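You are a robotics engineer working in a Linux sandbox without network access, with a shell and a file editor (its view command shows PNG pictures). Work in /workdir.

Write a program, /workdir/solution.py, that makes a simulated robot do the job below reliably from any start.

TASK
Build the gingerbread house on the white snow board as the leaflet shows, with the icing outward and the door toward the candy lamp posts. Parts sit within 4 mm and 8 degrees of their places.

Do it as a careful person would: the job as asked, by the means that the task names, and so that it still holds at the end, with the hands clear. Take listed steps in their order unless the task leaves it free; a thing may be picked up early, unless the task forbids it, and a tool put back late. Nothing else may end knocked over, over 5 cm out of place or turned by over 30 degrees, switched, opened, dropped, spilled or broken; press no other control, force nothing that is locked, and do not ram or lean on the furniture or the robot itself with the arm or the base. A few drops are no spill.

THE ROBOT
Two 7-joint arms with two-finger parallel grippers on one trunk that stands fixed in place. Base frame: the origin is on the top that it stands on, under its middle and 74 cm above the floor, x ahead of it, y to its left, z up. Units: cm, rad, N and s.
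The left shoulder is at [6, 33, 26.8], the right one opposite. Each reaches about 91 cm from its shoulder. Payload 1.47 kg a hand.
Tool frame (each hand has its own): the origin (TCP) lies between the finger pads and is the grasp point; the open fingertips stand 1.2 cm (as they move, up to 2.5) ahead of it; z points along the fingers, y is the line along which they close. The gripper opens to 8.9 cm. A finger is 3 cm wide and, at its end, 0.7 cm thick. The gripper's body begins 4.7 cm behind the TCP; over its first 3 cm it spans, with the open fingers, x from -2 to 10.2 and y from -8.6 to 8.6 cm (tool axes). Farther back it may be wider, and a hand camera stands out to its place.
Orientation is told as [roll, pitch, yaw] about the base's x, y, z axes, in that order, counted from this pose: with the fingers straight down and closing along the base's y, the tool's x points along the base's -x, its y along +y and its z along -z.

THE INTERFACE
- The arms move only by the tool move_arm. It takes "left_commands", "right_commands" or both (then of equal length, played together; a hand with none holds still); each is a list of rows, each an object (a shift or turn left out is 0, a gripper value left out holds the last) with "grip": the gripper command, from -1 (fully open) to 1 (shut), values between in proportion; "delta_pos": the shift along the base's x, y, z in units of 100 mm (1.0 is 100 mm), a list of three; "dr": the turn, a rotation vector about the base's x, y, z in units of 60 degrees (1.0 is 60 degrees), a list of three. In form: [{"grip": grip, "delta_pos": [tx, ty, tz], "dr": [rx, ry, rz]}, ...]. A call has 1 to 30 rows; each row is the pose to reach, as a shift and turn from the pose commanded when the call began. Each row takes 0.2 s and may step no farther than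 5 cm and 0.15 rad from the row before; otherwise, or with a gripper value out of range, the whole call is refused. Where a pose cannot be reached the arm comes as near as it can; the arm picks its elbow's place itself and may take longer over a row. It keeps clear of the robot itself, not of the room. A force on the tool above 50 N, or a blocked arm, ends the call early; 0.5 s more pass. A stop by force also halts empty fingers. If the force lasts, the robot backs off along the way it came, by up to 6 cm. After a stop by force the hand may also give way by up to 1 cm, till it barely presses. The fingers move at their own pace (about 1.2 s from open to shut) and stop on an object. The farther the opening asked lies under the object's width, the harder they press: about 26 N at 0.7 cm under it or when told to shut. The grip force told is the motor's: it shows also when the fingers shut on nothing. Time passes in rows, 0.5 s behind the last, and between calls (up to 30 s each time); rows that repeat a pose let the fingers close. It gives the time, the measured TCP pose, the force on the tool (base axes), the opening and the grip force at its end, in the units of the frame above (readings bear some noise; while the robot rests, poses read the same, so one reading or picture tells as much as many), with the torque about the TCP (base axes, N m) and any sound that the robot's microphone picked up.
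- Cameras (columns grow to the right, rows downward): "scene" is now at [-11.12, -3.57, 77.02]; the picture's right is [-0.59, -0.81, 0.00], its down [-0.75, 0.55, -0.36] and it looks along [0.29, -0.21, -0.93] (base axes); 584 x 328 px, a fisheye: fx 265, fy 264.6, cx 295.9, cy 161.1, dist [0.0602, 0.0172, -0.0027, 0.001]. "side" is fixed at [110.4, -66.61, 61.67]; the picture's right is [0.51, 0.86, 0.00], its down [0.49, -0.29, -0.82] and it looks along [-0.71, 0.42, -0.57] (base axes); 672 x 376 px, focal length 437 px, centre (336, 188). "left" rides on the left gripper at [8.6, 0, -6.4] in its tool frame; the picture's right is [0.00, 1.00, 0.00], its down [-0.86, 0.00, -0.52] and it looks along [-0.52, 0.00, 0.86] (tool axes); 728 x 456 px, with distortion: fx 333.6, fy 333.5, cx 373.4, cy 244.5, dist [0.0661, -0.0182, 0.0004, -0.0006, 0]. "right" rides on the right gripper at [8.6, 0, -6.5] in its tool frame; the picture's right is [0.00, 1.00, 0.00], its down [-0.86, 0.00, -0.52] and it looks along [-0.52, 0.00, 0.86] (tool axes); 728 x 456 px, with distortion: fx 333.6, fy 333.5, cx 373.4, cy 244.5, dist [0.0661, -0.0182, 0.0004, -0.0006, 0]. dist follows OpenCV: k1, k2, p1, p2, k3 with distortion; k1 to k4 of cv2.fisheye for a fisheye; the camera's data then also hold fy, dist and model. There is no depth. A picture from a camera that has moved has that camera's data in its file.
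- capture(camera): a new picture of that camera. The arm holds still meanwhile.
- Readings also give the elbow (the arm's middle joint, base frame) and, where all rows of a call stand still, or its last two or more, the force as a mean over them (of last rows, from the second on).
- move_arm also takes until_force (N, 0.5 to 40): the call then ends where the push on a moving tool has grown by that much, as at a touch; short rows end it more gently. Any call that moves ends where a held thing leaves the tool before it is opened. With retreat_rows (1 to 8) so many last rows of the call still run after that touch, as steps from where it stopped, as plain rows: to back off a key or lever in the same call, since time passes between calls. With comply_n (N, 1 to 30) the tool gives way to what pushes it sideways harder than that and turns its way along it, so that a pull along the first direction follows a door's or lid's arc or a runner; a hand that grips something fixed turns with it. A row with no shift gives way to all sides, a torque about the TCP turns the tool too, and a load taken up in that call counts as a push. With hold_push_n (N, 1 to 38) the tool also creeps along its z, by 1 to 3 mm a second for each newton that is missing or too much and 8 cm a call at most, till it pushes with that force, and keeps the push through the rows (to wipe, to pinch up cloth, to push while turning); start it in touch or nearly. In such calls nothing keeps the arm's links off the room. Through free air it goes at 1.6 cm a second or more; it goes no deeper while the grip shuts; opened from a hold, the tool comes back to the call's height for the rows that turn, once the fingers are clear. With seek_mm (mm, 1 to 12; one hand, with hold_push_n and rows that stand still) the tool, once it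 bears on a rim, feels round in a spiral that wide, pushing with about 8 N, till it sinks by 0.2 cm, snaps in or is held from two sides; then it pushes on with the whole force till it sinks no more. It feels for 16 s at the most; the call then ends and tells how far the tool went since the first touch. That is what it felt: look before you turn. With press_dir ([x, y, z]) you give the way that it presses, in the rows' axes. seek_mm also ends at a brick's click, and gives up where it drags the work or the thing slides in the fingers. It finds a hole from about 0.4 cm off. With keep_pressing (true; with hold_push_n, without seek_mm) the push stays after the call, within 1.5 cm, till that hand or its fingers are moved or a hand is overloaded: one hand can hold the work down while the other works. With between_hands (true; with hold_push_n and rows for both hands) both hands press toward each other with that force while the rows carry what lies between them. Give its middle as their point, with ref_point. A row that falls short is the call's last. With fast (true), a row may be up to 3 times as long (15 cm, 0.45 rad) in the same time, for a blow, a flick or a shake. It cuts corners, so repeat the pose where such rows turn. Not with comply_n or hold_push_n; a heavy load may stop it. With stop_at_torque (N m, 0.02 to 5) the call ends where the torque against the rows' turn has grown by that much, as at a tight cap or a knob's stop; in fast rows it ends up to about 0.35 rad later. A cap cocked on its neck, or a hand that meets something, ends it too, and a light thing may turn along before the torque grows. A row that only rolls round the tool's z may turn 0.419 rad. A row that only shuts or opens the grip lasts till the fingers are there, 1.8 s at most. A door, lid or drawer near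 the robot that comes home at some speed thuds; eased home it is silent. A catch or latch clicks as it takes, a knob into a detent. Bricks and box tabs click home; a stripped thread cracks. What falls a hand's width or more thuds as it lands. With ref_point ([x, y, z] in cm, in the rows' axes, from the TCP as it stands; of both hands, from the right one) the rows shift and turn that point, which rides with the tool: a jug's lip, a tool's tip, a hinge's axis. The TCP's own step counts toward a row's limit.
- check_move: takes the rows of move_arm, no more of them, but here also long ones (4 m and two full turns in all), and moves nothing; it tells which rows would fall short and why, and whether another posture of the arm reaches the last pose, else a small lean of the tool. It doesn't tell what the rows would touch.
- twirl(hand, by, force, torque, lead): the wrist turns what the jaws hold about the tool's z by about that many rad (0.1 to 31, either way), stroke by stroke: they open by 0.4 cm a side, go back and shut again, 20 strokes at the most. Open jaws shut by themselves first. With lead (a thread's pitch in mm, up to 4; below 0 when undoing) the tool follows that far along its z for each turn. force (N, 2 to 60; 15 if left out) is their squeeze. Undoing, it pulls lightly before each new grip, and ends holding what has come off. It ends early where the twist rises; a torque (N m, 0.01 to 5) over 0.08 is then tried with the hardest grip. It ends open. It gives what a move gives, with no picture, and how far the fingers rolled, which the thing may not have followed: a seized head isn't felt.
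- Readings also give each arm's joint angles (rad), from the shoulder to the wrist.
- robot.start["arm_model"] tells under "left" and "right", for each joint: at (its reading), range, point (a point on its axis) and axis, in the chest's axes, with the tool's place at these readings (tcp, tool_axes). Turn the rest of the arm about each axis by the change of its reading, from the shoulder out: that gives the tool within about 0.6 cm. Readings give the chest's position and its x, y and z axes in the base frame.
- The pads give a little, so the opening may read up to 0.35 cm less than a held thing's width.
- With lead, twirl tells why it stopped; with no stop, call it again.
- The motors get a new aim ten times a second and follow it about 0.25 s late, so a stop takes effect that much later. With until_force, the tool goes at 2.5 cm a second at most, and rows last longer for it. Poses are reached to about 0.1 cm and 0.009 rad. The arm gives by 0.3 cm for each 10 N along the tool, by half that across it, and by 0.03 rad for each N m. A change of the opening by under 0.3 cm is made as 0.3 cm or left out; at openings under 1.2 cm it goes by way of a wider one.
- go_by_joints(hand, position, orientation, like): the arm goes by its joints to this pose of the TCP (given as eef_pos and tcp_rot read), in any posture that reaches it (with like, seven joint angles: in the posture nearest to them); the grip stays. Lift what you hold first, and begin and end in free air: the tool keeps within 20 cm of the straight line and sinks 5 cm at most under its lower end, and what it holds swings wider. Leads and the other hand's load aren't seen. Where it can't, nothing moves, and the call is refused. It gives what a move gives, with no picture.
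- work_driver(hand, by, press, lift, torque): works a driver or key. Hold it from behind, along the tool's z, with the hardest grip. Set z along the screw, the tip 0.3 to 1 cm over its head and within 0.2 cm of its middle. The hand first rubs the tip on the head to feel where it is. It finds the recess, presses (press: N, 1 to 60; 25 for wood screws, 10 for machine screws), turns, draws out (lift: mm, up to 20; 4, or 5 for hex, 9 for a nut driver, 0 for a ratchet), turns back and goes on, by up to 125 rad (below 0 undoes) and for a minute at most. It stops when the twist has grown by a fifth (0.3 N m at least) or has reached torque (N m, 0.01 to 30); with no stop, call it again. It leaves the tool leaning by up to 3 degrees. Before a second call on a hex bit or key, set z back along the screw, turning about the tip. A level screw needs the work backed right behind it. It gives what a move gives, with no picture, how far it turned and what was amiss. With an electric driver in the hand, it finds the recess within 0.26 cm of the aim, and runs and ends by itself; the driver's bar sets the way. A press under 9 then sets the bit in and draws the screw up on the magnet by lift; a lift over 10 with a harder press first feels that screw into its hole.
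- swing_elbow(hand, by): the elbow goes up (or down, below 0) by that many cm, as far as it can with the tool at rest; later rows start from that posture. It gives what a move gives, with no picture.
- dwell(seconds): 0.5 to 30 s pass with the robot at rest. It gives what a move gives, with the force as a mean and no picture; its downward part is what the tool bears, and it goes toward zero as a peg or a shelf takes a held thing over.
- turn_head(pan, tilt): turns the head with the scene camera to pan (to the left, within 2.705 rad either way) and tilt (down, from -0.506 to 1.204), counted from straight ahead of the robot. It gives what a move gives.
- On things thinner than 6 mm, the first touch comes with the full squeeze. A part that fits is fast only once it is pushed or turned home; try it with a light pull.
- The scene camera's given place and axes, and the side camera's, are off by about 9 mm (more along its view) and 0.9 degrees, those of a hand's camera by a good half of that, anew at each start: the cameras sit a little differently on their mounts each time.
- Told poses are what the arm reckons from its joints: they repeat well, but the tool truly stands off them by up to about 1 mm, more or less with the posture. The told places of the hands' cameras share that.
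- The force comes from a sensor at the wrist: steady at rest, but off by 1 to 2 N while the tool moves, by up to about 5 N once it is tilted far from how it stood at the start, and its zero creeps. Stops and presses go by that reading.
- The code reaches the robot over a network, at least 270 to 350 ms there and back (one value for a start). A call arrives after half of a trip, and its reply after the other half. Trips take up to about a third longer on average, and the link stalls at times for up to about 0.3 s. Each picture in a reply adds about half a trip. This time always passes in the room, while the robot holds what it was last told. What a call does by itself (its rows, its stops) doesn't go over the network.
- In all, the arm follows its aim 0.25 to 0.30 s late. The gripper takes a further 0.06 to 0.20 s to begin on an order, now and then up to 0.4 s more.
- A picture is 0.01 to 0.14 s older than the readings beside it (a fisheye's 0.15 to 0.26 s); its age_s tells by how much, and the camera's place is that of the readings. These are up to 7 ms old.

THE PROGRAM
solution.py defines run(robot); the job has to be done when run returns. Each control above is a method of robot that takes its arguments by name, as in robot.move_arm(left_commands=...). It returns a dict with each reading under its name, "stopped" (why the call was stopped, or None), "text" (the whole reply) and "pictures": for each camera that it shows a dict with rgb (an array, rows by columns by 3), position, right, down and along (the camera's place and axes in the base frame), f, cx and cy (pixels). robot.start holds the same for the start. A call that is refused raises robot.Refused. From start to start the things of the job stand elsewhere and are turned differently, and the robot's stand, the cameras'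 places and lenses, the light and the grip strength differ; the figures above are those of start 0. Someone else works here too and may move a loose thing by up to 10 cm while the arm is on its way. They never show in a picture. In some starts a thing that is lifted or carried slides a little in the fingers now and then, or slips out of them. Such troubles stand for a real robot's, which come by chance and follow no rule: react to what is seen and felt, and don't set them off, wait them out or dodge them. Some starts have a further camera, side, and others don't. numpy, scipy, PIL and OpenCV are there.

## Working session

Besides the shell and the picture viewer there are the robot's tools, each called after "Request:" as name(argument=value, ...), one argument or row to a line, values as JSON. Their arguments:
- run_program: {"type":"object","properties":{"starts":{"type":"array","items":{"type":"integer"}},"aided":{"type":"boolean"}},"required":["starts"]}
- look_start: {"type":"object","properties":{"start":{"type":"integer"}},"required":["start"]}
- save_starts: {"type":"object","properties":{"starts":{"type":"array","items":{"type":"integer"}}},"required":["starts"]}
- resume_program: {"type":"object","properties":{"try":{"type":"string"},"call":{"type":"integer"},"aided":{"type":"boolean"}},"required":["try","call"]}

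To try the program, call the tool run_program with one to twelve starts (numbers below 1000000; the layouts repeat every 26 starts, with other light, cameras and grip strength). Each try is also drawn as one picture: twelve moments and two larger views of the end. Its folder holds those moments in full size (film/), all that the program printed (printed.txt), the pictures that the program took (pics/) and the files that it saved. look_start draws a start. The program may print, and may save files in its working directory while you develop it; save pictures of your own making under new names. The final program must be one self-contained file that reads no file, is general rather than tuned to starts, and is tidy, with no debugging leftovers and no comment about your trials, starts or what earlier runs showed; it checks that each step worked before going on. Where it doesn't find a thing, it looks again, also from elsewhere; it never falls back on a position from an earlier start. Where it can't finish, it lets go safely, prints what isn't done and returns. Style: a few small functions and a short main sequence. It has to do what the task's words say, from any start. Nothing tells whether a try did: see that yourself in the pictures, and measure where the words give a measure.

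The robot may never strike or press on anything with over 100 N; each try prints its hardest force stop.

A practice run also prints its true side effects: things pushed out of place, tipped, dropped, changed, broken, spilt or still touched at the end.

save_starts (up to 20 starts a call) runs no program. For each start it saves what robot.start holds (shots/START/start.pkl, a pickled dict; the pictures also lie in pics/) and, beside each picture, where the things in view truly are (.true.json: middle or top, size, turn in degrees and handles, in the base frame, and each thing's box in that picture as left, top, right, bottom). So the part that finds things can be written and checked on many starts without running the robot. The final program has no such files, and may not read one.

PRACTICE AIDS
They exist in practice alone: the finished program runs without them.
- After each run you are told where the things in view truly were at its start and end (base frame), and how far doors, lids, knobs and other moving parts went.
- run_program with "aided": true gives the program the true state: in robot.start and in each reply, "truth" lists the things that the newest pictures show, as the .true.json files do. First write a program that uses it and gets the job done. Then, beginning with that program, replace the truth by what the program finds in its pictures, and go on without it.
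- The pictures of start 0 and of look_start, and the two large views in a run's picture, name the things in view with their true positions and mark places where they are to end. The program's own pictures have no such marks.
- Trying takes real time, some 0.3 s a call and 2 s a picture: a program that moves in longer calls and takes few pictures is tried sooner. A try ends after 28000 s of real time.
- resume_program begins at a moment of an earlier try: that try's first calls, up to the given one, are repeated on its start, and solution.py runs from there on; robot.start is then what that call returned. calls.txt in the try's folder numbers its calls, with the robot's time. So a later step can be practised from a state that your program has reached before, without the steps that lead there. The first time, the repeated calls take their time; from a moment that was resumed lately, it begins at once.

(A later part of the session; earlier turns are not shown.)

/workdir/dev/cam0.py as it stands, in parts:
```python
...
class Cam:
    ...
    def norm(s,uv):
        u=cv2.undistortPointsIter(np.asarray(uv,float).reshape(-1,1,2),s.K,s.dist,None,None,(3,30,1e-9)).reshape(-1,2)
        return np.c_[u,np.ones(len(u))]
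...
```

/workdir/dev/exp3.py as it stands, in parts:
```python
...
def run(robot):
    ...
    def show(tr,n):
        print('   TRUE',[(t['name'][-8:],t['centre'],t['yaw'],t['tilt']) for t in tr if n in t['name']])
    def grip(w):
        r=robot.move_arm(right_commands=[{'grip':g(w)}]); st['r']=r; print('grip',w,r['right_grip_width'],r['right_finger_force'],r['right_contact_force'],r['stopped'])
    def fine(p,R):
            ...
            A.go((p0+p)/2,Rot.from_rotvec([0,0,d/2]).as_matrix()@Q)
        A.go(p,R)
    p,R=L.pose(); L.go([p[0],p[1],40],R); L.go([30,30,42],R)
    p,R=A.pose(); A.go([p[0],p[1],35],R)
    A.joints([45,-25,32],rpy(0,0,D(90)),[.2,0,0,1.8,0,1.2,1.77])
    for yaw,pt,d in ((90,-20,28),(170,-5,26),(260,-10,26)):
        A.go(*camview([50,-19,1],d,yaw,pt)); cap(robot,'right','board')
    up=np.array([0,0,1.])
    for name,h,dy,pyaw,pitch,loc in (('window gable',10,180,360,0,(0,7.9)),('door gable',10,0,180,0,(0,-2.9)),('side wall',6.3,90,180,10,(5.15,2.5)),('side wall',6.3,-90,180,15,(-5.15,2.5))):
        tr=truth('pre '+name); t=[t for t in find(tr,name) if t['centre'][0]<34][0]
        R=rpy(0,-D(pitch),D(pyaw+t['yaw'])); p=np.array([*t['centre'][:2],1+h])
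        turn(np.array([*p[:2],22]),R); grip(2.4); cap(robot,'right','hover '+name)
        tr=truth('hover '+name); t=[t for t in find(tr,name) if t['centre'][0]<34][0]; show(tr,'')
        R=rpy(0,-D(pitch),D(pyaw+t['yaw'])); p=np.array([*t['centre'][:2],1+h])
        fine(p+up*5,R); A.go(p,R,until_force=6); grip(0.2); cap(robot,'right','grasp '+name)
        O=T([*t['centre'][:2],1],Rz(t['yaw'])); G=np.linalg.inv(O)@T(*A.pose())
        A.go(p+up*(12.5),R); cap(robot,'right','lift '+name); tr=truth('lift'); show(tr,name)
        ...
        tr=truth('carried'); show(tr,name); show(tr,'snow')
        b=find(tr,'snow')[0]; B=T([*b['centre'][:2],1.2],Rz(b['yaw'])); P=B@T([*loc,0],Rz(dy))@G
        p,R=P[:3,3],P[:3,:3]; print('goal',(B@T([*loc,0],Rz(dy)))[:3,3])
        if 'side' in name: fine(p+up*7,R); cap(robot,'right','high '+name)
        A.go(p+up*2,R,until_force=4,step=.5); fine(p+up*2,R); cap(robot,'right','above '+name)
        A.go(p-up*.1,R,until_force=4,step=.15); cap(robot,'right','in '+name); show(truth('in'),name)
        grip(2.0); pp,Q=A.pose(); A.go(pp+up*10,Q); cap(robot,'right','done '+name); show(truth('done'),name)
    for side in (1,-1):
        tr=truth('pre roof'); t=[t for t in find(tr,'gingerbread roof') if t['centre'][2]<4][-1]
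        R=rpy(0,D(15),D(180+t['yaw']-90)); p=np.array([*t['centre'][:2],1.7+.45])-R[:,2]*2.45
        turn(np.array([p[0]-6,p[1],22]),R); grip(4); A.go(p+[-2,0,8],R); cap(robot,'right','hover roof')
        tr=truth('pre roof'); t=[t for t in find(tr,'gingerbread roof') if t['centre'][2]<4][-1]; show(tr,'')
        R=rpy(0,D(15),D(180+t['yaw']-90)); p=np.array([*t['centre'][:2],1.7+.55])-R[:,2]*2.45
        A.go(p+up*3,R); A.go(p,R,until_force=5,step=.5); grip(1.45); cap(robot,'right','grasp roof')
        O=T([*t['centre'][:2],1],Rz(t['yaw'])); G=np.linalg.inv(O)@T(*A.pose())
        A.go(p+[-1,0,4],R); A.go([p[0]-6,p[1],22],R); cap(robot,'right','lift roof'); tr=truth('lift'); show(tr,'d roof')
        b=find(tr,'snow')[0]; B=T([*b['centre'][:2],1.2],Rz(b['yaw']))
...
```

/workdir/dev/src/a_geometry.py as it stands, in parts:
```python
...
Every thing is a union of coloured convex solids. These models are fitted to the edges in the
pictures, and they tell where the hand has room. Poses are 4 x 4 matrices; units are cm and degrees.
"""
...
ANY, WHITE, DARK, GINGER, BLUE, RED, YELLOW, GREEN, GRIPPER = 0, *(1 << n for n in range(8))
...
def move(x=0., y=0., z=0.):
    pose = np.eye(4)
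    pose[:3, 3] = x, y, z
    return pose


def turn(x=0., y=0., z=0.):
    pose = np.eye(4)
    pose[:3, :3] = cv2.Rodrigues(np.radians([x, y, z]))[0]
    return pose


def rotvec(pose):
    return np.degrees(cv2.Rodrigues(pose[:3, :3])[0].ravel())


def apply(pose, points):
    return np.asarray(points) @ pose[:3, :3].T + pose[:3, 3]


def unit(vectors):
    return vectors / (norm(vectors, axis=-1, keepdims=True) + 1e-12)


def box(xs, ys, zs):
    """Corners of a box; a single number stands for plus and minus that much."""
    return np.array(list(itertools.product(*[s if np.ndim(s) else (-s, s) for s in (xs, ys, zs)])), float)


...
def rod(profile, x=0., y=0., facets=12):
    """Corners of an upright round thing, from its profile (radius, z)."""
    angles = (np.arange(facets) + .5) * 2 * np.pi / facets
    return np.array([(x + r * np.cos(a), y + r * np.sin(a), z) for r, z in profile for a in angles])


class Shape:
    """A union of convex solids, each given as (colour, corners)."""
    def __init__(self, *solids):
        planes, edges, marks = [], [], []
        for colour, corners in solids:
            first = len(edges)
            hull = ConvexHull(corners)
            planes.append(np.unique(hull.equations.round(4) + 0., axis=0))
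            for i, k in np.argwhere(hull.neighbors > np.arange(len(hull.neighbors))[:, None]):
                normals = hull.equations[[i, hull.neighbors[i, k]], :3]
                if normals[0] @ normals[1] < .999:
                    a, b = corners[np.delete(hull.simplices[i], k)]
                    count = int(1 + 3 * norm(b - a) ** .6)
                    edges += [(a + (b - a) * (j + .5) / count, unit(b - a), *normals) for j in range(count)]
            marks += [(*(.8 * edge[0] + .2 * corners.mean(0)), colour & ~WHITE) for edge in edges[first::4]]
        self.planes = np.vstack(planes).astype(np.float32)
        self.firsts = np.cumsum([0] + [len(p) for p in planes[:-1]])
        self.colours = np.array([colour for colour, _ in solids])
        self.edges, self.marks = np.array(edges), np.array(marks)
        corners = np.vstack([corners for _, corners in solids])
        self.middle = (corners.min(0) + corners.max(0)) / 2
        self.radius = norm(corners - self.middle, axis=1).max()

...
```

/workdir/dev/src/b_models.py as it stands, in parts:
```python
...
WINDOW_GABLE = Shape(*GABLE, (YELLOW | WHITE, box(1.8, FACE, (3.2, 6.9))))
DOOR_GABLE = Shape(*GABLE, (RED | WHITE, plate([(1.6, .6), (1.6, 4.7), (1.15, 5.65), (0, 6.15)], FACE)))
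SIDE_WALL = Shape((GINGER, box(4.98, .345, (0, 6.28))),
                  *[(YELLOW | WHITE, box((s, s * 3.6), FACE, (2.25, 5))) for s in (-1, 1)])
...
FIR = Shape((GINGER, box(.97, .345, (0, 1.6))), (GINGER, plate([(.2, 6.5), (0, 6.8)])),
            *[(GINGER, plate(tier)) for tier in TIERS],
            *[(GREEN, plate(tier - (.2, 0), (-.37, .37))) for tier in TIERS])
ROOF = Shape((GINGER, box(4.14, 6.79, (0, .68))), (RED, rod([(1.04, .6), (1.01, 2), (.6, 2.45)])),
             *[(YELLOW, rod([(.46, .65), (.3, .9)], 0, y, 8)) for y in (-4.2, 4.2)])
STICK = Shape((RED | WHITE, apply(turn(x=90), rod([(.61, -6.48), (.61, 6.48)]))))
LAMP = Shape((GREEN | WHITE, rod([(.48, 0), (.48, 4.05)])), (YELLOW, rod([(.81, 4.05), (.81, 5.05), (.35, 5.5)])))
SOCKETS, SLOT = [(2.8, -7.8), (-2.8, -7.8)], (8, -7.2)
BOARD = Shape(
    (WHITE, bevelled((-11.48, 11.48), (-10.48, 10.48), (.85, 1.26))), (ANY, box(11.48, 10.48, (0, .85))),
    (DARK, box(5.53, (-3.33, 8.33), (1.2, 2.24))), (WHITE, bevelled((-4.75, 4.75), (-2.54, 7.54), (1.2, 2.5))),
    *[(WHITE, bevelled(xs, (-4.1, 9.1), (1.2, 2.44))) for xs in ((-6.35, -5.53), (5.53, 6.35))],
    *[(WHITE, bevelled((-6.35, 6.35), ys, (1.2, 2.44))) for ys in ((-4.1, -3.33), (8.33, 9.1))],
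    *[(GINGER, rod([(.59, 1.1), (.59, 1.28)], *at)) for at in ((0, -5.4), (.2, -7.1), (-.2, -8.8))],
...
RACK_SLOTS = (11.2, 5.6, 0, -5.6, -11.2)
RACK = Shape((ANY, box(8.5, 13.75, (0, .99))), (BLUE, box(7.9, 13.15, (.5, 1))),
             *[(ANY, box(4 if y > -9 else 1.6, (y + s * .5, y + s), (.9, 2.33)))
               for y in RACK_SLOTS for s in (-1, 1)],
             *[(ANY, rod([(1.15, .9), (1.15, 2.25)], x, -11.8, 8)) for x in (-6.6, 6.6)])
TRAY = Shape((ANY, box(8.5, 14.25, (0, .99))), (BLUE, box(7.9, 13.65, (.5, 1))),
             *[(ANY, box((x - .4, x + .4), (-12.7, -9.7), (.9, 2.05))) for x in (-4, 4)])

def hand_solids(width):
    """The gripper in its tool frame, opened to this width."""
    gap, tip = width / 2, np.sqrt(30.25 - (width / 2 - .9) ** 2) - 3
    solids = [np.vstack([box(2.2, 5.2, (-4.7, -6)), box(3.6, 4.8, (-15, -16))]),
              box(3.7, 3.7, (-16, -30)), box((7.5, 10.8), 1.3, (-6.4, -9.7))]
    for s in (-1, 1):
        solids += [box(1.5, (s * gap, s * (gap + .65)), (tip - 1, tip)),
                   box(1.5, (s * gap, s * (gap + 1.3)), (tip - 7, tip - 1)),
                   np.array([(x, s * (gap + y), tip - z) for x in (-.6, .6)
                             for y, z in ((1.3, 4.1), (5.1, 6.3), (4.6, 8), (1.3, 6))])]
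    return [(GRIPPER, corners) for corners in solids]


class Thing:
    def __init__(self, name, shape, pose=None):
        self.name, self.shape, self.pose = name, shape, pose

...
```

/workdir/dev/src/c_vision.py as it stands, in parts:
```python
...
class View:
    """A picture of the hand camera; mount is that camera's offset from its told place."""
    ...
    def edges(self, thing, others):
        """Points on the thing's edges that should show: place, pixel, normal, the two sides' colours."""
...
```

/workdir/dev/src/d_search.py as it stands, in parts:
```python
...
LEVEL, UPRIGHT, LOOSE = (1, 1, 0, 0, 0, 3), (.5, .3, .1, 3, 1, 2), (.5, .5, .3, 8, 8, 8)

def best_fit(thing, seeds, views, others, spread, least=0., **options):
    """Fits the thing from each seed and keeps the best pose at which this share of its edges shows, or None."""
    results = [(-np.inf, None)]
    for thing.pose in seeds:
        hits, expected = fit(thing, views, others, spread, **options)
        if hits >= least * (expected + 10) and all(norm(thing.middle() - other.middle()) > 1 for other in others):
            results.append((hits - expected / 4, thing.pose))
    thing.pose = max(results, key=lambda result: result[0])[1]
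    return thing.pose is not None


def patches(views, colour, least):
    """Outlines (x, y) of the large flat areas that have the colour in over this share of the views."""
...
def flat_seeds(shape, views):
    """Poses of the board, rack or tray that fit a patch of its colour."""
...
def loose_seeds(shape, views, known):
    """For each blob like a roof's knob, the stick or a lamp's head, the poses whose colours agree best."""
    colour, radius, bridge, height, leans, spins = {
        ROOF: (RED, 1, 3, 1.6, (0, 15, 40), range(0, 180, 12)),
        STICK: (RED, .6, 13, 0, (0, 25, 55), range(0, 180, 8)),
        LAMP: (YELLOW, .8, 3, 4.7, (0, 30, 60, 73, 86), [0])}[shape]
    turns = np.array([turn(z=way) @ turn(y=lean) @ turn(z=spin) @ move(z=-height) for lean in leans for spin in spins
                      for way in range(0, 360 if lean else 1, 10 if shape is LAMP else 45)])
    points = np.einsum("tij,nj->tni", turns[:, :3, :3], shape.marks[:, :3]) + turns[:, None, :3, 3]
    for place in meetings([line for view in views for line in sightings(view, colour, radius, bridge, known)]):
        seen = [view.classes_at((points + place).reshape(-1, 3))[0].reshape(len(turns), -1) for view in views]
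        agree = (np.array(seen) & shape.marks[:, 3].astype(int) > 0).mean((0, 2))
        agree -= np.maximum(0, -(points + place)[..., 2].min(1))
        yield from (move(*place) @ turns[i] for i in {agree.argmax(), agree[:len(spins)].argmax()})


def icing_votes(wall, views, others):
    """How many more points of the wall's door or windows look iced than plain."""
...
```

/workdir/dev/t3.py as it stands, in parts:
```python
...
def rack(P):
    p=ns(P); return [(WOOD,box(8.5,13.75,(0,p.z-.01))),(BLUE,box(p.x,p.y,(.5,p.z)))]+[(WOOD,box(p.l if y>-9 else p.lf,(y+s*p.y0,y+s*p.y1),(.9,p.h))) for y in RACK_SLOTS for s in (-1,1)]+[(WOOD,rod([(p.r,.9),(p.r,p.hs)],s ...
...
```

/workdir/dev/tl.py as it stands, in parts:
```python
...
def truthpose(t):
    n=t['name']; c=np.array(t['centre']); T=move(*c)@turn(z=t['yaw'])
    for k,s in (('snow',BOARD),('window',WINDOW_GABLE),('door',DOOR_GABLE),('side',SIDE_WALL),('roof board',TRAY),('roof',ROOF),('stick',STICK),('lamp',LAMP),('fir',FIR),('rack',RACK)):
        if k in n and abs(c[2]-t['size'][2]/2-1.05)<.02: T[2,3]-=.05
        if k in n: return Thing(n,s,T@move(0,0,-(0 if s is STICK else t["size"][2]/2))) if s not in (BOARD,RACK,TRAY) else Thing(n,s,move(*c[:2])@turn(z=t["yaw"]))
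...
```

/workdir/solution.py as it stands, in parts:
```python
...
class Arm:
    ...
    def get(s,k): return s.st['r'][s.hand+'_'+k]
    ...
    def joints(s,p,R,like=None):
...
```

View /tmp/a.png

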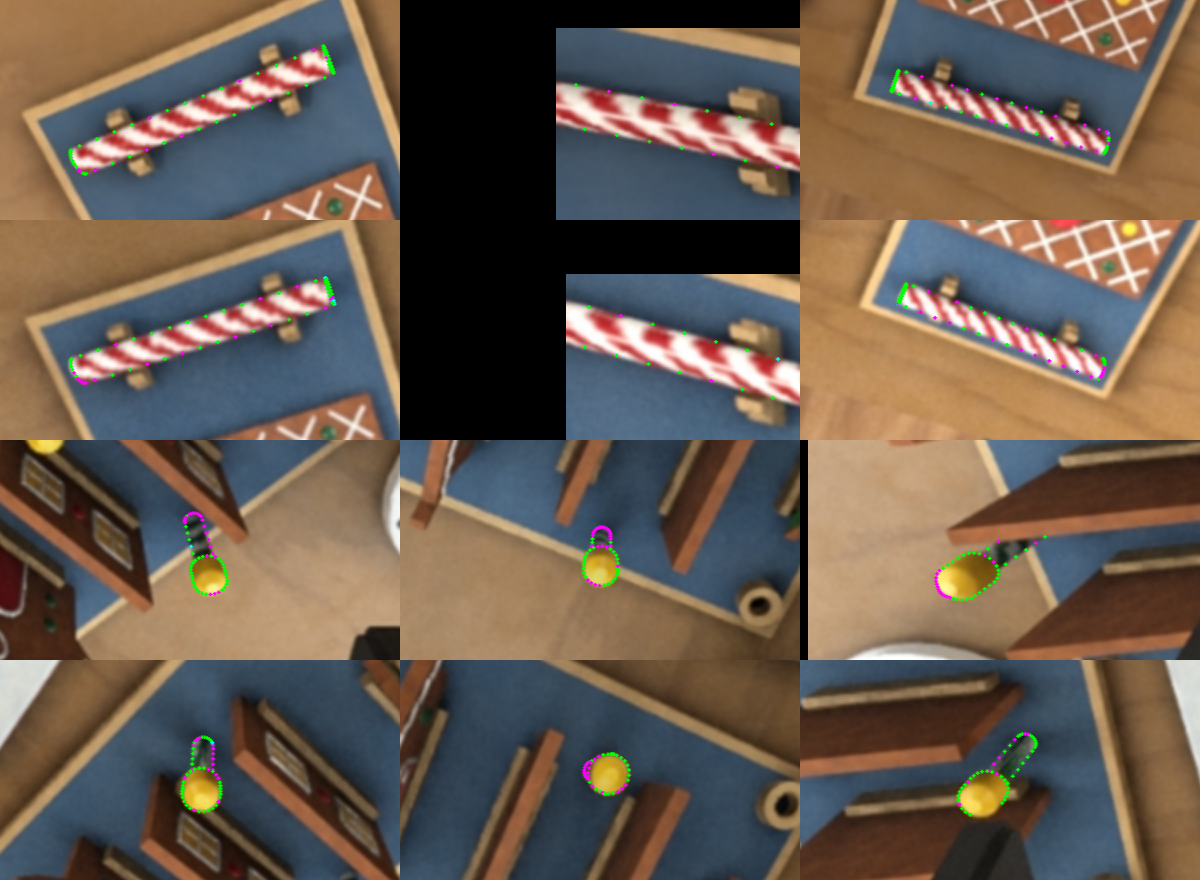

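```bash
cd /workdir/dev; python3 - <<'E'
p='src/a_geometry.py'; s=open(p).read()
s=s.replace("colour & ~WHITE)","colour & ~(WHITE | DARK))")
s=s.replace('''def rotvec(pose):''','''def up(pose, height):
    return move(z=height) @ pose


def rotvec(pose):''')
open(p,'w').write(s)
p='src/d_search.py'; s=open(p).read()
s=s.replace("STICK: (RED, .6, 13","STICK: (RED, .75, 13")
open(p,'w').write(s)
p='src/b_models.py'; s=open(p).read()
s=s.replace("LAMP = Shape((GREEN | WHITE, rod([(.48, 0), (.48, 4.05)])), (YELLOW","LAMP = Shape((GREEN | WHITE | DARK, rod([(.48, 0), (.48, 4.05)])),\n             (YELLOW")
a=s.index('\n\ndef hand_solids')
s=s[:a]+'''FIXTURES = Shape((ANY, box((-20, 120), 80, (-10, 0))), (ANY, rod([(5.5, 0), (5.5, 70)])),  # table, mast, arm's foot
                 (ANY, rod([(6.3, 0), (6.3, 1.3)], 6, -33)), (ANY, rod([(5, 0), (5, 30)], 6, -33)))
TIP = 2.5  # nearly shut fingertips stand this far ahead of the TCP


@functools.cache
def gripper(width, with_camera=True):
    """The hand in its tool frame, opened to this width."""
    gap, tip = width / 2, np.sqrt(30.25 - (width / 2 - .9) ** 2) - 3
    solids = [np.vstack([box(2.2, 5.2, (-4.7, -6)), box(3.6, 4.8, (-15, -16))]), box(3.7, 3.7, (-16, -30))]
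    for s in (-1, 1):
        solids += [box(1.5, (s * gap, s * (gap + .65)), (tip - 1, tip)),
                   box(1.5, (s * gap, s * (gap + 1.3)), (tip - 7, tip - 1)),
                   np.array([(x, s * (gap + y), tip - z) for x in (-.6, .6)
                             for y, z in ((1.3, 4.1), (5.1, 6.3), (4.6, 8), (1.3, 6))])]
    return Shape(*[(GRIPPER, corners) for corners in solids + with_camera * [box((2, 10.8), 1.3, (-6.4, -9.7))]])


class Thing:
    """A shape at a pose; the pose is None while the thing isn't found."""

    def __init__(self, shape, pose=None):
        self.shape, self.pose = shape, pose

    def middle(self):
        return apply(self.pose, self.shape.middle)

    def gap(self, other):
        """About how much room there is between the two things."""
        apart = norm(self.middle() - other.middle()) - self.shape.radius - other.shape.radius
        return apart if apart > 3 else min(b.shape.distance(apply(inv(b.pose) @ a.pose, a.shape.edges[:, 0])).min()
                                           for a, b in ((self, other), (other, self)))


'''
open(p,'w').write(s)
E
cat > src/e_arm.py <<'E'
# ---------------------------------------------------------------- the arm

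SHOULDER = np.array([6, -33, 26.8])


class Setback(Exception):
    """Something didn't go as planned; the step has to begin anew."""


def pointing(yaw, pitch=0.):
    """The tool pointing down, its camera facing along yaw, the fingers tipped that way by pitch."""
    return turn(z=yaw) @ turn(y=180 - pitch)


def wrist(pose):
    return apply(pose, (0, 0, -24.7)) - SHOULDER


def spare_reach(pose):
    """How much farther in or out the arm could hold the tool like this."""
    along = wrist(pose) @ pose[:3, 2]
    span = np.hypot(along, np.sqrt(abs(norm(wrist(pose)) ** 2 - along ** 2)) - 7.6)
    return min(span - 14, 64.3 - span)


def attitude(pose):
    """The tool's lean (a rotation vector), the arm's bearing, and the wrist's twist against that (0 to 360)."""
    lean = unit(np.array([pose[1, 2], -pose[0, 2]])) * np.degrees(np.arccos(min(1, -pose[2, 2])))
    level = turn(*-lean) @ pose
    bearing, yaw = np.degrees(np.arctan2([wrist(pose)[1], -level[1, 0]], [wrist(pose)[0], -level[0, 0]]))
    return lean, bearing, (yaw - bearing) % 360


def path(poses, step=4., angle=7.):
    """Small steps through the poses, turning the way round that spares the wrist its stop."""
    ends = [np.array([*pose[:3, 3], *lean, bearing + twist])
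            for pose, (lean, bearing, twist) in zip(poses, map(attitude, poses))]
    return [move(*c[:3]) @ turn(*c[3:5]) @ pointing(c[5]) for a, b in zip(ends, ends[1:])
            for c in np.linspace(a, b, int(2 + max(norm((b - a)[:3]) / step, norm((b - a)[3:]) / angle)))[1:]]


HOME = move(45, -25, 32) @ pointing(90)


def reachable(pose):
    """The pose, drawn toward home as far as the arm's reach asks."""
    for _ in range(20):
        if spare_reach(pose) < .3:
            pose = move(*unit(HOME[:2, 3] - pose[:2, 3])) @ pose
    return pose


class Arm:
    """The right arm: pose is where its tool was measured, aim where it was last sent."""

    def __init__(self, robot):
        self.robot = robot
        self.read(robot.start)

    def read(self, reply, aim=None):
        roll, pitch, yaw = np.degrees(reply["right_tcp_rot"])
        self.pose = move(*reply["right_eef_pos"]) @ turn(z=yaw) @ turn(y=pitch) @ turn(x=roll) @ pointing(0)
        self.width, self.squeeze = reply["right_grip_width"], reply["right_finger_force"]
        self.joints = reply["right_joint angles"]
        if aim is None:
            self.aim = self.pose
        else:
            error = inv(aim) @ self.pose
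            self.aim = aim @ move(*.3 * error[:3, 3]) @ turn(*.3 * rotvec(error))

    def rows(self, poses):
        return [{"delta_pos": ((pose - self.aim)[:3, 3] / 10).tolist(),
                 "dr": (rotvec(pose @ inv(self.aim)) / 60).tolist()} for pose in poses]

    def follow(self, poses, **options):
        """Moves through these poses; False where something stopped the arm."""
        for first in range(0, len(poses), 20):
            part = poses[first:first + 20]
            reply = self.robot.move_arm(right_commands=self.rows(part), **options)
            arrived = not reply["stopped"] and norm(reply["right_eef_pos"] - part[-1][:3, 3]) < .5
            self.read(reply, part[-1] if arrived else None)
            if not arrived:
                return False
        return True

    def glide(self, *poses, step=4.):
        if not self.follow(path([self.aim, *poses], step)):
            raise Setback("the arm stopped on its way")

    def feel(self, pose, step=.15, force=4):
        """Moves slowly to the pose, but not against a resistance; gives the distance that is left."""
        for _ in range(3):
            before = self.pose[:3, 3]
            arrived = self.follow(path([self.aim, pose], step, step * 10), until_force=force)
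            if arrived or norm(self.pose[:3, 3] - before) < .2:
                break
        return norm((self.pose - pose)[:3, 3])

    def can_follow(self, *poses):
        steps = path([self.aim, *poses], 40, 45)[:30]
        return "short" not in self.robot.check_move(right_commands=self.rows(steps))["text"]

    def open_to(self, width):
        self.read(self.robot.move_arm(right_commands=[{"grip": 1 - width / 4.45}]), self.aim)

    def unwind(self):
        """Takes the home pose with the elbow straight up."""
        self.read(self.robot.go_by_joints(hand="right", position=HOME[:3, 3].tolist(), orientation=[0, 0, np.pi / 2],
                                          like=[.2, 0, 0, 1.8, 0, 1.2, 1.77]))

    def get_ready(self):
        """Parks the left arm out of the way and brings the right one home."""
        start = np.array(self.robot.start["left_eef_pos"])
        places = [*np.linspace(start, (*start[:2], 42), 9), *np.linspace((*start[:2], 42), (30, 30, 42), 18)]
        self.robot.move_arm(left_commands=[{"delta_pos": ((place - start) / 10).tolist()} for place in places])
        self.follow([up(self.aim, height) for height in np.linspace(0, 36 - self.aim[2, 3], 8)])
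        self.unwind()


E
cat > src/f_plan.py <<'E'
# ---------------------------------------------------------------- the job

def grips(height, yaws, *ways):
    """Tool poses in a part's frame, each with its drawback; a way is (pitch, shift, sink, drawback)."""
    return [(move(z=height) @ pointing(yaw, pitch) @ move(-shift, 0, sink - TIP), drawback)
            for yaw in yaws for pitch, shift, sink, drawback in ways]


def both_ways(*ways):
    return [(s * pitch, s * shift, *rest) for pitch, shift, *rest in ways for s in (1, -1)]


# How a kind of part is handled.
#   grips, opening, thickness, squeeze: where it is taken, and the fingers' width before, on and under it
#   spins, axes: the turns that leave it the same, and the axes that have to agree with its place
#   entries, high, low: it comes down from high to low over its place in one of these attitudes
#   rest: it is let go this far over its place
#   least: so much of its outline shows where it is found
Kind = namedtuple("Kind", "grips opening thickness squeeze spins axes entries high low rest least",
                  defaults=((0, 180), (1, 2), [np.eye(4)], 4.5, 1.8, -.15, .3))
GABLE_KIND = Kind(grips(7.7, (0, 180), (20, 0, 2.5, 0), (10, 0, 2.5, 1), (0, 0, 1.5, 2), (-15, 0, 1, 3)),
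                  2.2, .69, .2, spins=[0], entries=[move(y=-.4)])
KINDS = {
    WINDOW_GABLE: GABLE_KIND,
    DOOR_GABLE: GABLE_KIND,
    SIDE_WALL: Kind(grips(5, (0, 180), (12, 0, 2.4, 0), (0, 0, 2.4, .5), (0, 0, .8, 2), *both_ways((8, 1.2, .8, 3))),
                    2.2, .69, .2, spins=[0], entries=[turn(z=22), turn(z=-22)], high=10),
    FIR: Kind(grips(5, (0, 180), (15, 0, 2.2, 0), (0, 0, 2.2, .5), (0, 0, 1, 2), *both_ways((20, .5, .8, 3))),
              2.2, .69, .2, least=.18),
    ROOF: Kind(grips(1.4, range(0, 360, 45), (0, 0, .58, 0), *both_ways((12, .8, .44, .5), (24, .8, .33, 1.5))),
               4, 2.05, 1.45, high=4, low=1.5),
    STICK: Kind(grips(0, (90, 270), (0, 0, .9, 0), (0, 0, .45, 2),
                      *both_ways((15, .8, .75, .2), (25, .8, .68, .5), (15, .8, .28, 2.5))),
                2.6, 1.2, .7, axes=[1], rest=1., least=.25),
    LAMP: Kind(grips(4.6, range(0, 360, 15), (0, 0, 2.2, 0), (0, 0, 1, 1), (0, 0, .5, 2),
                     *both_ways(*[(pitch, shift, sink, drawback) for pitch in (15, 30, 45, 58)
                                  for shift, sink, drawback in ((0, 2, 0), (0, 1, 1), (0, .5, 2), (-.7, .4, 3))])),
               3, 1.6, 1.07, spins=range(0, 360, 30), axes=[2], low=1.6, least=.22),
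}

# The leaflet's steps, with each part's place on the board.
Step = namedtuple("Step", "name shape place")
STEPS = [
    Step("window gable", WINDOW_GABLE, move(0, 7.93, 1.2) @ turn(z=180)),
    Step("door gable", DOOR_GABLE, move(0, -2.93, 1.2)),
    Step("right wall", SIDE_WALL, move(5.14, 2.5, 1.2) @ turn(z=90)),
    Step("left wall", SIDE_WALL, move(-5.14, 2.5, 1.2) @ turn(z=-90)),
    Step("left roof", ROOF, move(0, 2.5, 12.48) @ turn(y=-40) @ move(-4.5)),
    Step("right roof", ROOF, move(0, 2.5, 12.48) @ turn(y=40) @ move(4.5)),
    Step("ridge stick", STICK, move(0, 2.5, 12.85)),
    Step("right lamp post", LAMP, move(*SOCKETS[0], 1.2)),
    Step("left lamp post", LAMP, move(*SOCKETS[1], 1.2)),
    Step("fir", FIR, move(*SLOT, 1.2)),
]


def misfit(part, place):
    """How far the part is from a place, where 1 stands for 4 mm or 8 degrees."""
    kind = KINDS[part.shape]
    cosine = max((inv(place @ turn(z=spin)) @ part.pose).diagonal()[list(kind.axes)].min() for spin in kind.spins)
    return max(norm(part.middle() - apply(place, part.shape.middle)) / .4, np.degrees(np.arccos(min(1, cosine))) / 8)


def standoff(pose, height=0.):
    """The tool drawn back from a grip, and raised."""
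    return up(pose @ move(z=-3), height)


def strain(pose):
    """How awkward it is for the arm to grip or let go at this pose (inf if it can't)."""
    lean, _, twist = attitude(pose)
    spare = min(spare_reach(pose), spare_reach(up(pose, 4)))
    if norm(lean) > 62 or abs(twist - 180) > 155 or spare < .2:
        return np.inf
    return (norm(lean) / 35) ** 2 + ((twist - 180) / 170) ** 4 + 1 / (spare + .3)


def crowding(poses, opening, things):
    """How little room the hand has at these poses (inf if too little)."""
    total = 0
    for pose in poses:
        gaps = np.array([Thing(gripper(opening), pose).gap(thing) for thing in things])
        if gaps.min() < .4:
            return np.inf
        total += np.maximum(0, 1.4 - gaps).sum()
    return total


def plan(arm, part, place, others):
    """The best grip on the part, with the spin and entry for its place; None if there is none."""
    kind = KINDS[part.shape]

    @functools.cache
    def crowding_at_pick(n):
        pose = part.pose @ kind.grips[n][0]
        return crowding([pose @ move(z=-.4), standoff(pose), standoff(pose, 5)], kind.opening, [part, *others])

    queue = [(cost + strain(place @ turn(z=spin) @ grip) + strain(up(place, kind.low) @ turn(z=spin) @ entry @ grip),
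              False, n, spin, k)
             for n, (grip, drawback) in enumerate(kind.grips) if (cost := drawback + 2 * strain(part.pose @ grip)) < np.inf
             for spin in kind.spins for k, entry in enumerate(kind.entries)]
    heapq.heapify(queue)
    while queue and queue[0][0] < np.inf:
        cost, judged, n, spin, k = heapq.heappop(queue)
        grip, target = kind.grips[n][0], place @ turn(z=spin)
        pick, put = part.pose @ grip, up(target, max(kind.rest, 0)) @ grip
        entry = up(target, kind.low) @ kind.entries[k] @ grip
        if judged:
            if arm.can_follow(standoff(pick, 5), pick, up(pick, 4), up(entry, 2), put):
                return grip, turn(z=spin), kind.entries[k]
        elif crowding_at_pick(n) < np.inf:
            cost += crowding([put @ move(z=-.4), entry, standoff(put, 3)], kind.opening, others)
            heapq.heappush(queue, (cost + crowding_at_pick(n), True, n, spin, k))
    return None


E
cat > src/g_site.py <<'E'
# ---------------------------------------------------------------- keeping track of the things

SURVEY = [  # the point looked at, the camera's distance, yaw and pitch
    ((70, -13, 0), 40, 70, -10), ((50, -19, 0), 30, 100, -10), ((24, -18, 0), 36, 130, 0),
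    ((18, -21, 0), 36, 200, -15), ((50, -19, 0), 30, 190, -15), ((42, -21, 0), 32, 260, -10),
    ((70, -15, 0), 38, 290, -15)]
FINDING_ORDER = [SIDE_WALL, SIDE_WALL, DOOR_GABLE, WINDOW_GABLE, FIR, ROOF, ROOF, STICK, LAMP, LAMP]
IN_HAND, STEADY = (.15, .1, .8, 1, 2, 1), (.15, .15, 0, 0, 0, .5)


def viewpoint(point, distance, yaw, pitch):
    """The tool pose from which the hand camera looks at the point."""
    return move(*point) @ pointing(yaw, pitch) @ move(.52 * distance - 8.6, 0, 6.5 - .854 * distance)


def settle_roll(part):
    """Turns a round part's pose about its own axis so that one of its other axes lies level."""
    x, y, z = part.pose[2, :3]
    if part.shape is STICK:
        part.pose = part.pose @ turn(y=np.degrees(np.arctan2(x, z)))
    elif part.shape is LAMP:
        part.pose = part.pose @ turn(z=np.degrees(np.arctan2(y, x)))


class Site:
    """Where the things are, as far as the pictures have shown."""

    def __init__(self):
        self.board, self.rack, self.tray = Thing(BOARD), Thing(RACK), Thing(TRAY)
        self.parts = [Thing(shape) for shape in FINDING_ORDER]
        self.fixtures, self.mount, self.held = [Thing(FIXTURES, np.eye(4))], np.eye(4), None

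    def known(self, but=None):
        return [t for t in (self.board, self.rack, self.tray, *self.parts) if t.pose is not None and t is not but]

    def obstacles(self, but=None):
        return self.fixtures + self.known(but)

    def track(self, thing, views, spread=None, **options):
        """Refits a thing where it was, unless it is hidden; forgets it where the pictures deny it."""
        before = thing.pose
        hits, expected = fit(thing, views, self.known(thing), spread or self.spread(thing), **options)
        if expected < 25:
            thing.pose = before
        elif hits < .6 * self.least(thing) * expected:
            thing.pose = None
        return thing.pose is not None

    def spread(self, thing):
        return LEVEL if thing not in self.parts else LOOSE if thing.shape in (ROOF, STICK, LAMP) else UPRIGHT

    def least(self, thing):
        return KINDS[thing.shape].least if thing in self.parts else .2

    def seeds(self, part, views):
        seeds = [self.board.pose @ step.place for step in STEPS if step.shape is part.shape]
        if part.shape in (ROOF, STICK, LAMP):
            seeds += loose_seeds(part.shape, views, self.known())
        elif self.rack.pose is not None:
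            seeds += [self.rack.pose @ move(0, y, 1) @ turn(z=flip) for y in RACK_SLOTS for flip in (0, 180)]
        return seeds

    def find_board(self, views):
        """Finds the board, and with it how the camera sits on the hand and where the leaflet stands."""
        seeds = [*flat_seeds(BOARD, views)] + [self.board.pose] * (self.board.pose is not None)
        if not best_fit(self.board, seeds, views, self.known(self.board), LEVEL, .3, reaches=(20, 12, 8)):
            return False
        fit(self.board, views, self.known(self.board), LEVEL, (16, 10, 6, 3, 3), mount_spread=(1,) * 6)
        self.mount = inv(views[0].told) @ views[0].pose
        for outline in patches(views, WHITE, .6) if len(self.fixtures) == 1 else ():
            away = outline.mean(0) - self.board.pose[:2, 3]
            if norm(away) > 18 and norm(outline.mean(0) - SHOULDER[:2]) > 25:
                corners = [(*corner + z * .5 * unit(away), z) for corner in outline for z in (0, 27)]
                self.fixtures.append(Thing(Shape((ANY, np.array(corners))), np.eye(4)))
        return True

    def search(self, views):
        """Refits what is known and looks for what isn't."""
        for thing in self.known(self.held):
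            if thing is not self.board:
                self.track(thing, views)
        for stand in self.rack, self.tray:
            if stand.pose is None:
                best_fit(stand, [*flat_seeds(stand.shape, views)], views, self.known(), LEVEL, .15)
        missing = [part for part in self.parts if part.pose is None]
        for part in missing:
            best_fit(part, self.seeds(part, views), views, self.known(), self.spread(part), self.least(part))
        for part in missing:
            if part.pose is not None and KINDS[part.shape].spins == [0]:
                sides = [Thing(part.shape, part.pose @ turn(z=flip)) for flip in (0, 180)]
                part.pose = max(sides, key=lambda side: icing_votes(side, views, self.known(part))).pose
                self.track(part, views)

    def misfit(self, step):
        """How far the step's place is from being filled."""
        return min((misfit(part, self.board.pose @ step.place) for part in self.parts
                    if part.shape is step.shape and part.pose is not None and self.board.pose is not None),
                   default=np.inf)

    def spare_parts(self, step):
        """The parts that may go to the step's place, the nearest first."""
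        def owner(part):
            misfits = {s.name: misfit(part, self.board.pose @ s.place) for s in STEPS if s.shape is part.shape}
            return min(misfits, key=misfits.get) if min(misfits.values()) < 4 else step.name

        parts = [part for part in self.parts if part.shape is step.shape and part.pose is not None]
        return sorted((part for part in parts if owner(part) == step.name),
                      key=lambda part: norm(part.middle() - (self.board.pose @ step.place)[:3, 3]))


E
cat > src/h_build.py <<'E'
# ---------------------------------------------------------------- building

class Builder:
    """Looks, picks and puts; grip is the tool's pose in the frame of the held part."""

    def __init__(self, robot):
        self.robot, self.arm, self.site = robot, Arm(robot), Site()
        self.grip = self.origin = None
        self.rounds = itertools.cycle((0, -35, 30))

    def look(self):
        if self.site.held:
            self.site.held.pose = self.arm.pose @ inv(self.grip)
        hand = Thing(gripper(round(self.arm.width, 1), with_camera=False), self.arm.pose)
        return View(self.robot.capture(camera="right")["pictures"]["right"], hand, self.site.mount)

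    def room(self, pose):
        """The least gap that the hand and its load would have at this pose."""
        moving = [Thing(gripper(round(self.arm.width, 1)), pose)]
        if self.site.held:
            moving.append(Thing(self.site.held.shape, pose @ inv(self.grip)))
        return min(a.gap(b) for a in moving for b in self.site.obstacles(self.site.held))

    def travel(self, goal):
        """Goes up, across at the lowest level that is clear, and down to the goal."""
        for level in np.arange(min(self.arm.aim[2, 3], goal[2, 3]), 42, 2):
            across = [reachable(up(pose, max(0, level - pose[2, 3]))) for pose in (self.arm.aim, goal)]
            if all(self.room(pose) > 2 for pose in across + path(across, 2.5, 12)):
                break
        self.arm.glide(across[0], *across, across[1], goal, step=3. if self.site.held else 4.)

    def go_home(self):
        self.travel(HOME)
        if abs(self.arm.joints[2]) > .3:
            self.arm.unwind()

    def look_from(self, *place):
        pose = reachable(viewpoint(*place))
        while self.room(pose) < 2 and pose[2, 3] < 40:
            pose = reachable(up(pose, 2))
        self.travel(pose)
        return self.look()

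    def survey(self):
        """Looks over the whole table, and again from other sides while something is missing."""
        views = []
        if not self.site.held:
            self.arm.open_to(8.9)
        for shift in itertools.islice(self.rounds, 3):
            views += [self.look_from(point, distance, np.clip(yaw + shift, 60, 300), pitch)
                      for point, distance, yaw, pitch in SURVEY]
            if self.site.find_board(views):
                self.site.search(views)
                if all(part.pose is not None for part in self.site.parts):
                    break
        self.go_home()

    def inspect(self):
        """Measures the board and all that is on it from three sides."""
        self.arm.open_to(8.9)
        board = self.site.board
        views = [self.look_from(apply(board.pose, (0, 0, 5)), 26, yaw, 0) for yaw in (240, 150, 65)]
        near = [part for part in self.site.known(board) if norm(part.middle()[:2] - board.pose[:2, 3]) < 13]
        if not all([self.site.track(thing, views) for thing in (board, *near)]):
            raise Setback("a part isn't where it was put")
        self.go_home()

    def pick(self, part, grip):
        """Takes the part with this grip and lifts it clear."""
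        kind, views = KINDS[part.shape], []
        self.arm.open_to(kind.opening)
        self.travel(standoff(part.pose @ grip, 5))
        for height, step in (0, .5), (None, .2):
            views.append(self.look())
            planned = part.pose
            if not self.site.track(part, views) or misfit(part, planned) > 3:
                raise Setback("a part has moved")
            pose = part.pose @ grip
            if self.arm.feel(pose if height is None else standoff(pose), step) > .4:
                self.withdraw()
                raise Setback("the fingers met something")
        self.arm.open_to(kind.squeeze)
        if abs(self.arm.width - kind.thickness) > .4 or self.arm.squeeze < 3:
            self.let_go(kind)
            raise Setback("the fingers missed the part")
        self.site.held, self.grip, self.origin = part, inv(part.pose) @ self.arm.pose, part.pose
        self.arm.glide(up(self.arm.aim, 3), step=.5)

    def regard_load(self):
        """Measures how the part lies in the fingers, and the board beneath it; False if the part doesn't show."""
        part, view = self.site.held, self.look()
        if abs(self.arm.width - KINDS[part.shape].thickness) > .4:
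            raise Setback("the part has slipped out")
        pivot = move(*self.arm.pose[:3, 3]) @ turn(z=np.degrees(np.arctan2(*self.arm.pose[1::-1, 1])) - 90)
        seeds = [up(part.pose, -slid) for slid in (0, .5, 1, 1.6, 2.3)]
        shows = best_fit(part, seeds, [view], self.site.known(part), IN_HAND, .15, pivot=pivot)
        if shows:
            self.grip = inv(part.pose) @ self.arm.pose
        part.pose = self.arm.pose @ inv(self.grip)
        if not self.site.track(self.site.board, [view], STEADY):
            raise Setback("the board has moved")
        return shows

    def put(self, place, entry):
        """Lowers the held part into its place on the board, and tries again while it doesn't go in."""
        part = self.site.held
        kind = KINDS[part.shape]

        def over(height, attitude=np.eye(4)):
            return up(self.site.board.pose, height) @ place @ attitude @ self.grip

        self.travel(reachable(over(kind.high, entry)))
        self.regard_load()
        for shift in (0, 0, .2, -.2, .35, -.35):
            if self.arm.feel(over(kind.low, entry), .4) > .4:
                self.arm.glide(reachable(over(kind.high, entry)), step=1)
                self.regard_load()
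                continue
            self.arm.feel(over(kind.low), .3)
            self.regard_load()
            aside = move(*shift * unit(self.arm.pose[:2, 0]))
            self.arm.feel(aside @ over(kind.low - .1))
            self.arm.feel(aside @ over(kind.rest))
            self.regard_load()
            if misfit(part, up(self.site.board.pose, max(kind.rest, 0)) @ place) < 1:
                self.let_go(kind)
                part.pose = self.site.board.pose @ place
                return
            self.arm.glide(up(self.arm.aim, over(kind.low)[2, 3] - self.arm.aim[2, 3]), step=.5)
        raise Setback("the part doesn't go into its place")

    def let_go(self, kind):
        self.arm.open_to(kind.opening)
        self.site.held = None
        self.withdraw()

    def withdraw(self):
        self.arm.glide(standoff(self.arm.aim), reachable(standoff(self.arm.aim, 5)), step=1.)

    def put_back(self):
        """Sets a held part down where it was taken."""
        part = self.site.held
        if part and self.arm.width > KINDS[part.shape].thickness - .4:
            self.travel(reachable(up(self.origin, 4) @ self.grip))
            self.arm.feel(up(self.origin, -.15) @ self.grip)
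            part.pose = self.arm.pose @ inv(self.grip)
            self.let_go(KINDS[part.shape])
        elif part:
            self.site.held = part.pose = None

    def do(self, step):
        """Brings a part to the step's place and measures the result."""
        for part in self.site.spare_parts(step):
            settle_roll(part)
            if choice := plan(self.arm, part, self.site.board.pose @ step.place, self.site.obstacles(part)):
                grip, spin, entry = choice
                self.pick(part, grip)
                self.put(step.place @ spin, entry)
                self.inspect()
                return
        raise Setback("no part for it is within reach")


def next_step(site, tries):
    """The first step that isn't done; the demand on a part eases with the tries that it took."""
    return next((step for step in STEPS if site.misfit(step) > (.75 if tries[step.name] < 3 else 1)), None)


def run(robot):
    builder, tries, unsure = Builder(robot), Counter(), True
    builder.arm.get_ready()
    while (step := next_step(builder.site, tries)) and tries[step.name] < 6:
        try:
            if unsure:
                builder.put_back()
                builder.survey()
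                unsure = False
            else:
                tries[step.name] += 1
                builder.do(step)
        except (Setback, robot.Refused) as setback:
            print(f"{step.name}: {setback}")
            tries[step.name] += unsure
            unsure = True
    builder.put_back()
    builder.go_home()
    undone = [step.name for step in STEPS if builder.site.misfit(step) > 1]
    print("Not done: " + ", ".join(undone) if undone else "The house is built.")
E
cat > wrap.py <<'E'


# ================================================================ development wrapper (not part of the final file)
import sys as _sys, pickle as _pickle, time as _time, traceback as _tb
_NAMES={WINDOW_GABLE:'window',DOOR_GABLE:'door',SIDE_WALL:'side',FIR:'fir',ROOF:'roof',STICK:'stick',LAMP:'lamp',BOARD:'board',RACK:'rack',TRAY:'tray'}
_KEY={'window':'window gable','door':'door gable','side':'side wall','fir':'fir','roof':'gingerbread roof','stick':'ridge stick','lamp':'lamp post','board':'snow','rack':'gingerbread rack','tray':'roof board'}
_S={'calls':[],'truth':[],'depth':0,'b':None,'t':0}
def _f(a,n=2): return '('+' '.join(f'{v:.{n}f}' for v in np.ravel(a))+')'
def _log(*a): _S['out'].write(f"[{len(_S['calls'])} {_S['t']:.0f}s] "+' '.join(map(str,a))+'\n'); _S['out'].flush()
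def _err(t):
    if t.pose is None: return 'None'
    n=_NAMES[t.shape]; c=[x for x in _S['truth'] if _KEY[n] in x['name'] and (n=='tray' or 'roof board' not in x['name'])]
    tilt=np.degrees(np.arccos(np.clip(t.pose[2,2],-1,1))); s=f"at{_f(t.middle(),1)} tilt {tilt:.0f}"
    if c:
        x=min(c,key=lambda x:norm(x['centre']-t.middle())); s+=f" ERR{_f(t.middle()-x['centre'],1)} ttilt {x['tilt']}"
    return s
class _Proxy:
    def __init__(s,r): s._r=r; s.start=r.start; s.Refused=r.Refused
    def __getattr__(s,name):
        def call(**k):
            try: r=getattr(s._r,name)(**k)
            except s.Refused as e:
                _S['calls'].append((name,k,str(e))); _log('REFUSED',name,e); raise
            d=dict(r); d['pictures']={c:{a:b for a,b in p.items() if a!='rgb'} for c,p in r.get('pictures',{}).items()}
            _S['calls'].append((name,k,d)); _S['t']=r.get('t',_S['t'])
            if name=='capture': _S['truth']=r.get('truth',[])
            if name=='check_move' and 'short' in r['text']: _log('check:',r['text'][:260].replace('\n',' '))
            if r.get('stopped'): _log('stop:',r['stopped'][:90],'F',r.get('right_contact_force'))
            return r
        return call
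def _hook(owner,name,after):
    f=getattr(owner,name) if not isinstance(owner,dict) else owner[name]
    def g(*a,**k):
        r=f(*a,**k); after(r,*a,**k); return r
    if isinstance(owner,dict): owner[name]=g
    else: setattr(owner,name,g)
def _fit(r,t,views,*a,**k): _S['fit']=r; _S.setdefault('fits',[]).append(r)
_hook(globals(),'fit',_fit)
def _bf(r,t,*a,**k):
    _log('  best',_NAMES[t.shape],sorted(_S['fits'],key=lambda r:r[1]/4-r[0])[:3],_err(t)); _S['fits']=[]
_hook(globals(),'best_fit',_bf)
def _tr(r,s,t,*a,**k):
    _log('  track',_NAMES[t.shape],_S['fit'],_err(t)); _S['fits']=[]
_hook(Site,'track',_tr)
def _pl(r,arm,part,place,others):
    if r is None: _log('PLAN none',_NAMES[part.shape],_err(part)); return
    g=r[0]; a=attitude(part.pose@g); b=attitude(place@r[1]@g)
    _log('PLAN',_NAMES[part.shape],'drawback',[d for x,d in KINDS[part.shape].grips if x is g],'tcp',_f(g[:3,3],1),'z',_f(g[:3,2]),'pick lean/twist',_f(a[0],0),round(a[2]),'put',_f(b[0],0),round(b[2]),'cpu',round(_time.process_time()))
_hook(globals(),'plan',_pl)
_hook(Arm,'feel',lambda r,s,*a,**k:_log('  feel left',round(r,2),'z',round(s.pose[2,3],2)) if r>.13 else None)
_hook(Arm,'open_to',lambda r,s,w:_log('  grip',w,s.width,s.squeeze) if w<2 else None)
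_hook(Arm,'follow',lambda r,s,p,**k:_log('  follow failed',_f((s.pose-p[-1])[:3,3]),s.joints) if not r and not k else None)
_hook(Builder,'regard_load',lambda r,s:_log('  load grip',_f(s.grip[:3,3]),_f(s.grip[:3,2],3),'w',s.arm.width))
_hook(Builder,'inspect',lambda r,s:_log('INSPECT',[round(float(s.site.misfit(x)),2) for x in STEPS if s.site.misfit(x)<9]))
_hook(Builder,'__init__',lambda r,s,*a:_S.update(b=s))
_run=run
def run(robot):
    _S['out']=open(globals().get('_OUT','out.txt'),'w'); globals()['print']=lambda *a:(_log('PRINT',*a),_sys.stdout.write(' '.join(map(str,a))+'\n'))
    try: _run(_Proxy(robot))
    except Exception:
        _log(_tb.format_exc()); _sys.stdout.write(_tb.format_exc()[-400:])
    if '_OUT' not in globals():
        st=dict(robot.start); st['pictures']={}
        _pickle.dump((st,_S['calls']),open('calls.pkl','wb'))
E
cat > build.sh <<'E'
#!/bin/bash
cd /workdir; cat dev/src/*.py > dev/final.py
if [ "$1" = final ]; then cp dev/final.py solution.py; else cat dev/final.py dev/wrap.py > solution.py; fi
python3 -c "exec(open('/workdir/solution.py').read())" && wc -l solution.py
E
chmod +x build.sh; ./build.sh
```

```text
1022 solution.py
```

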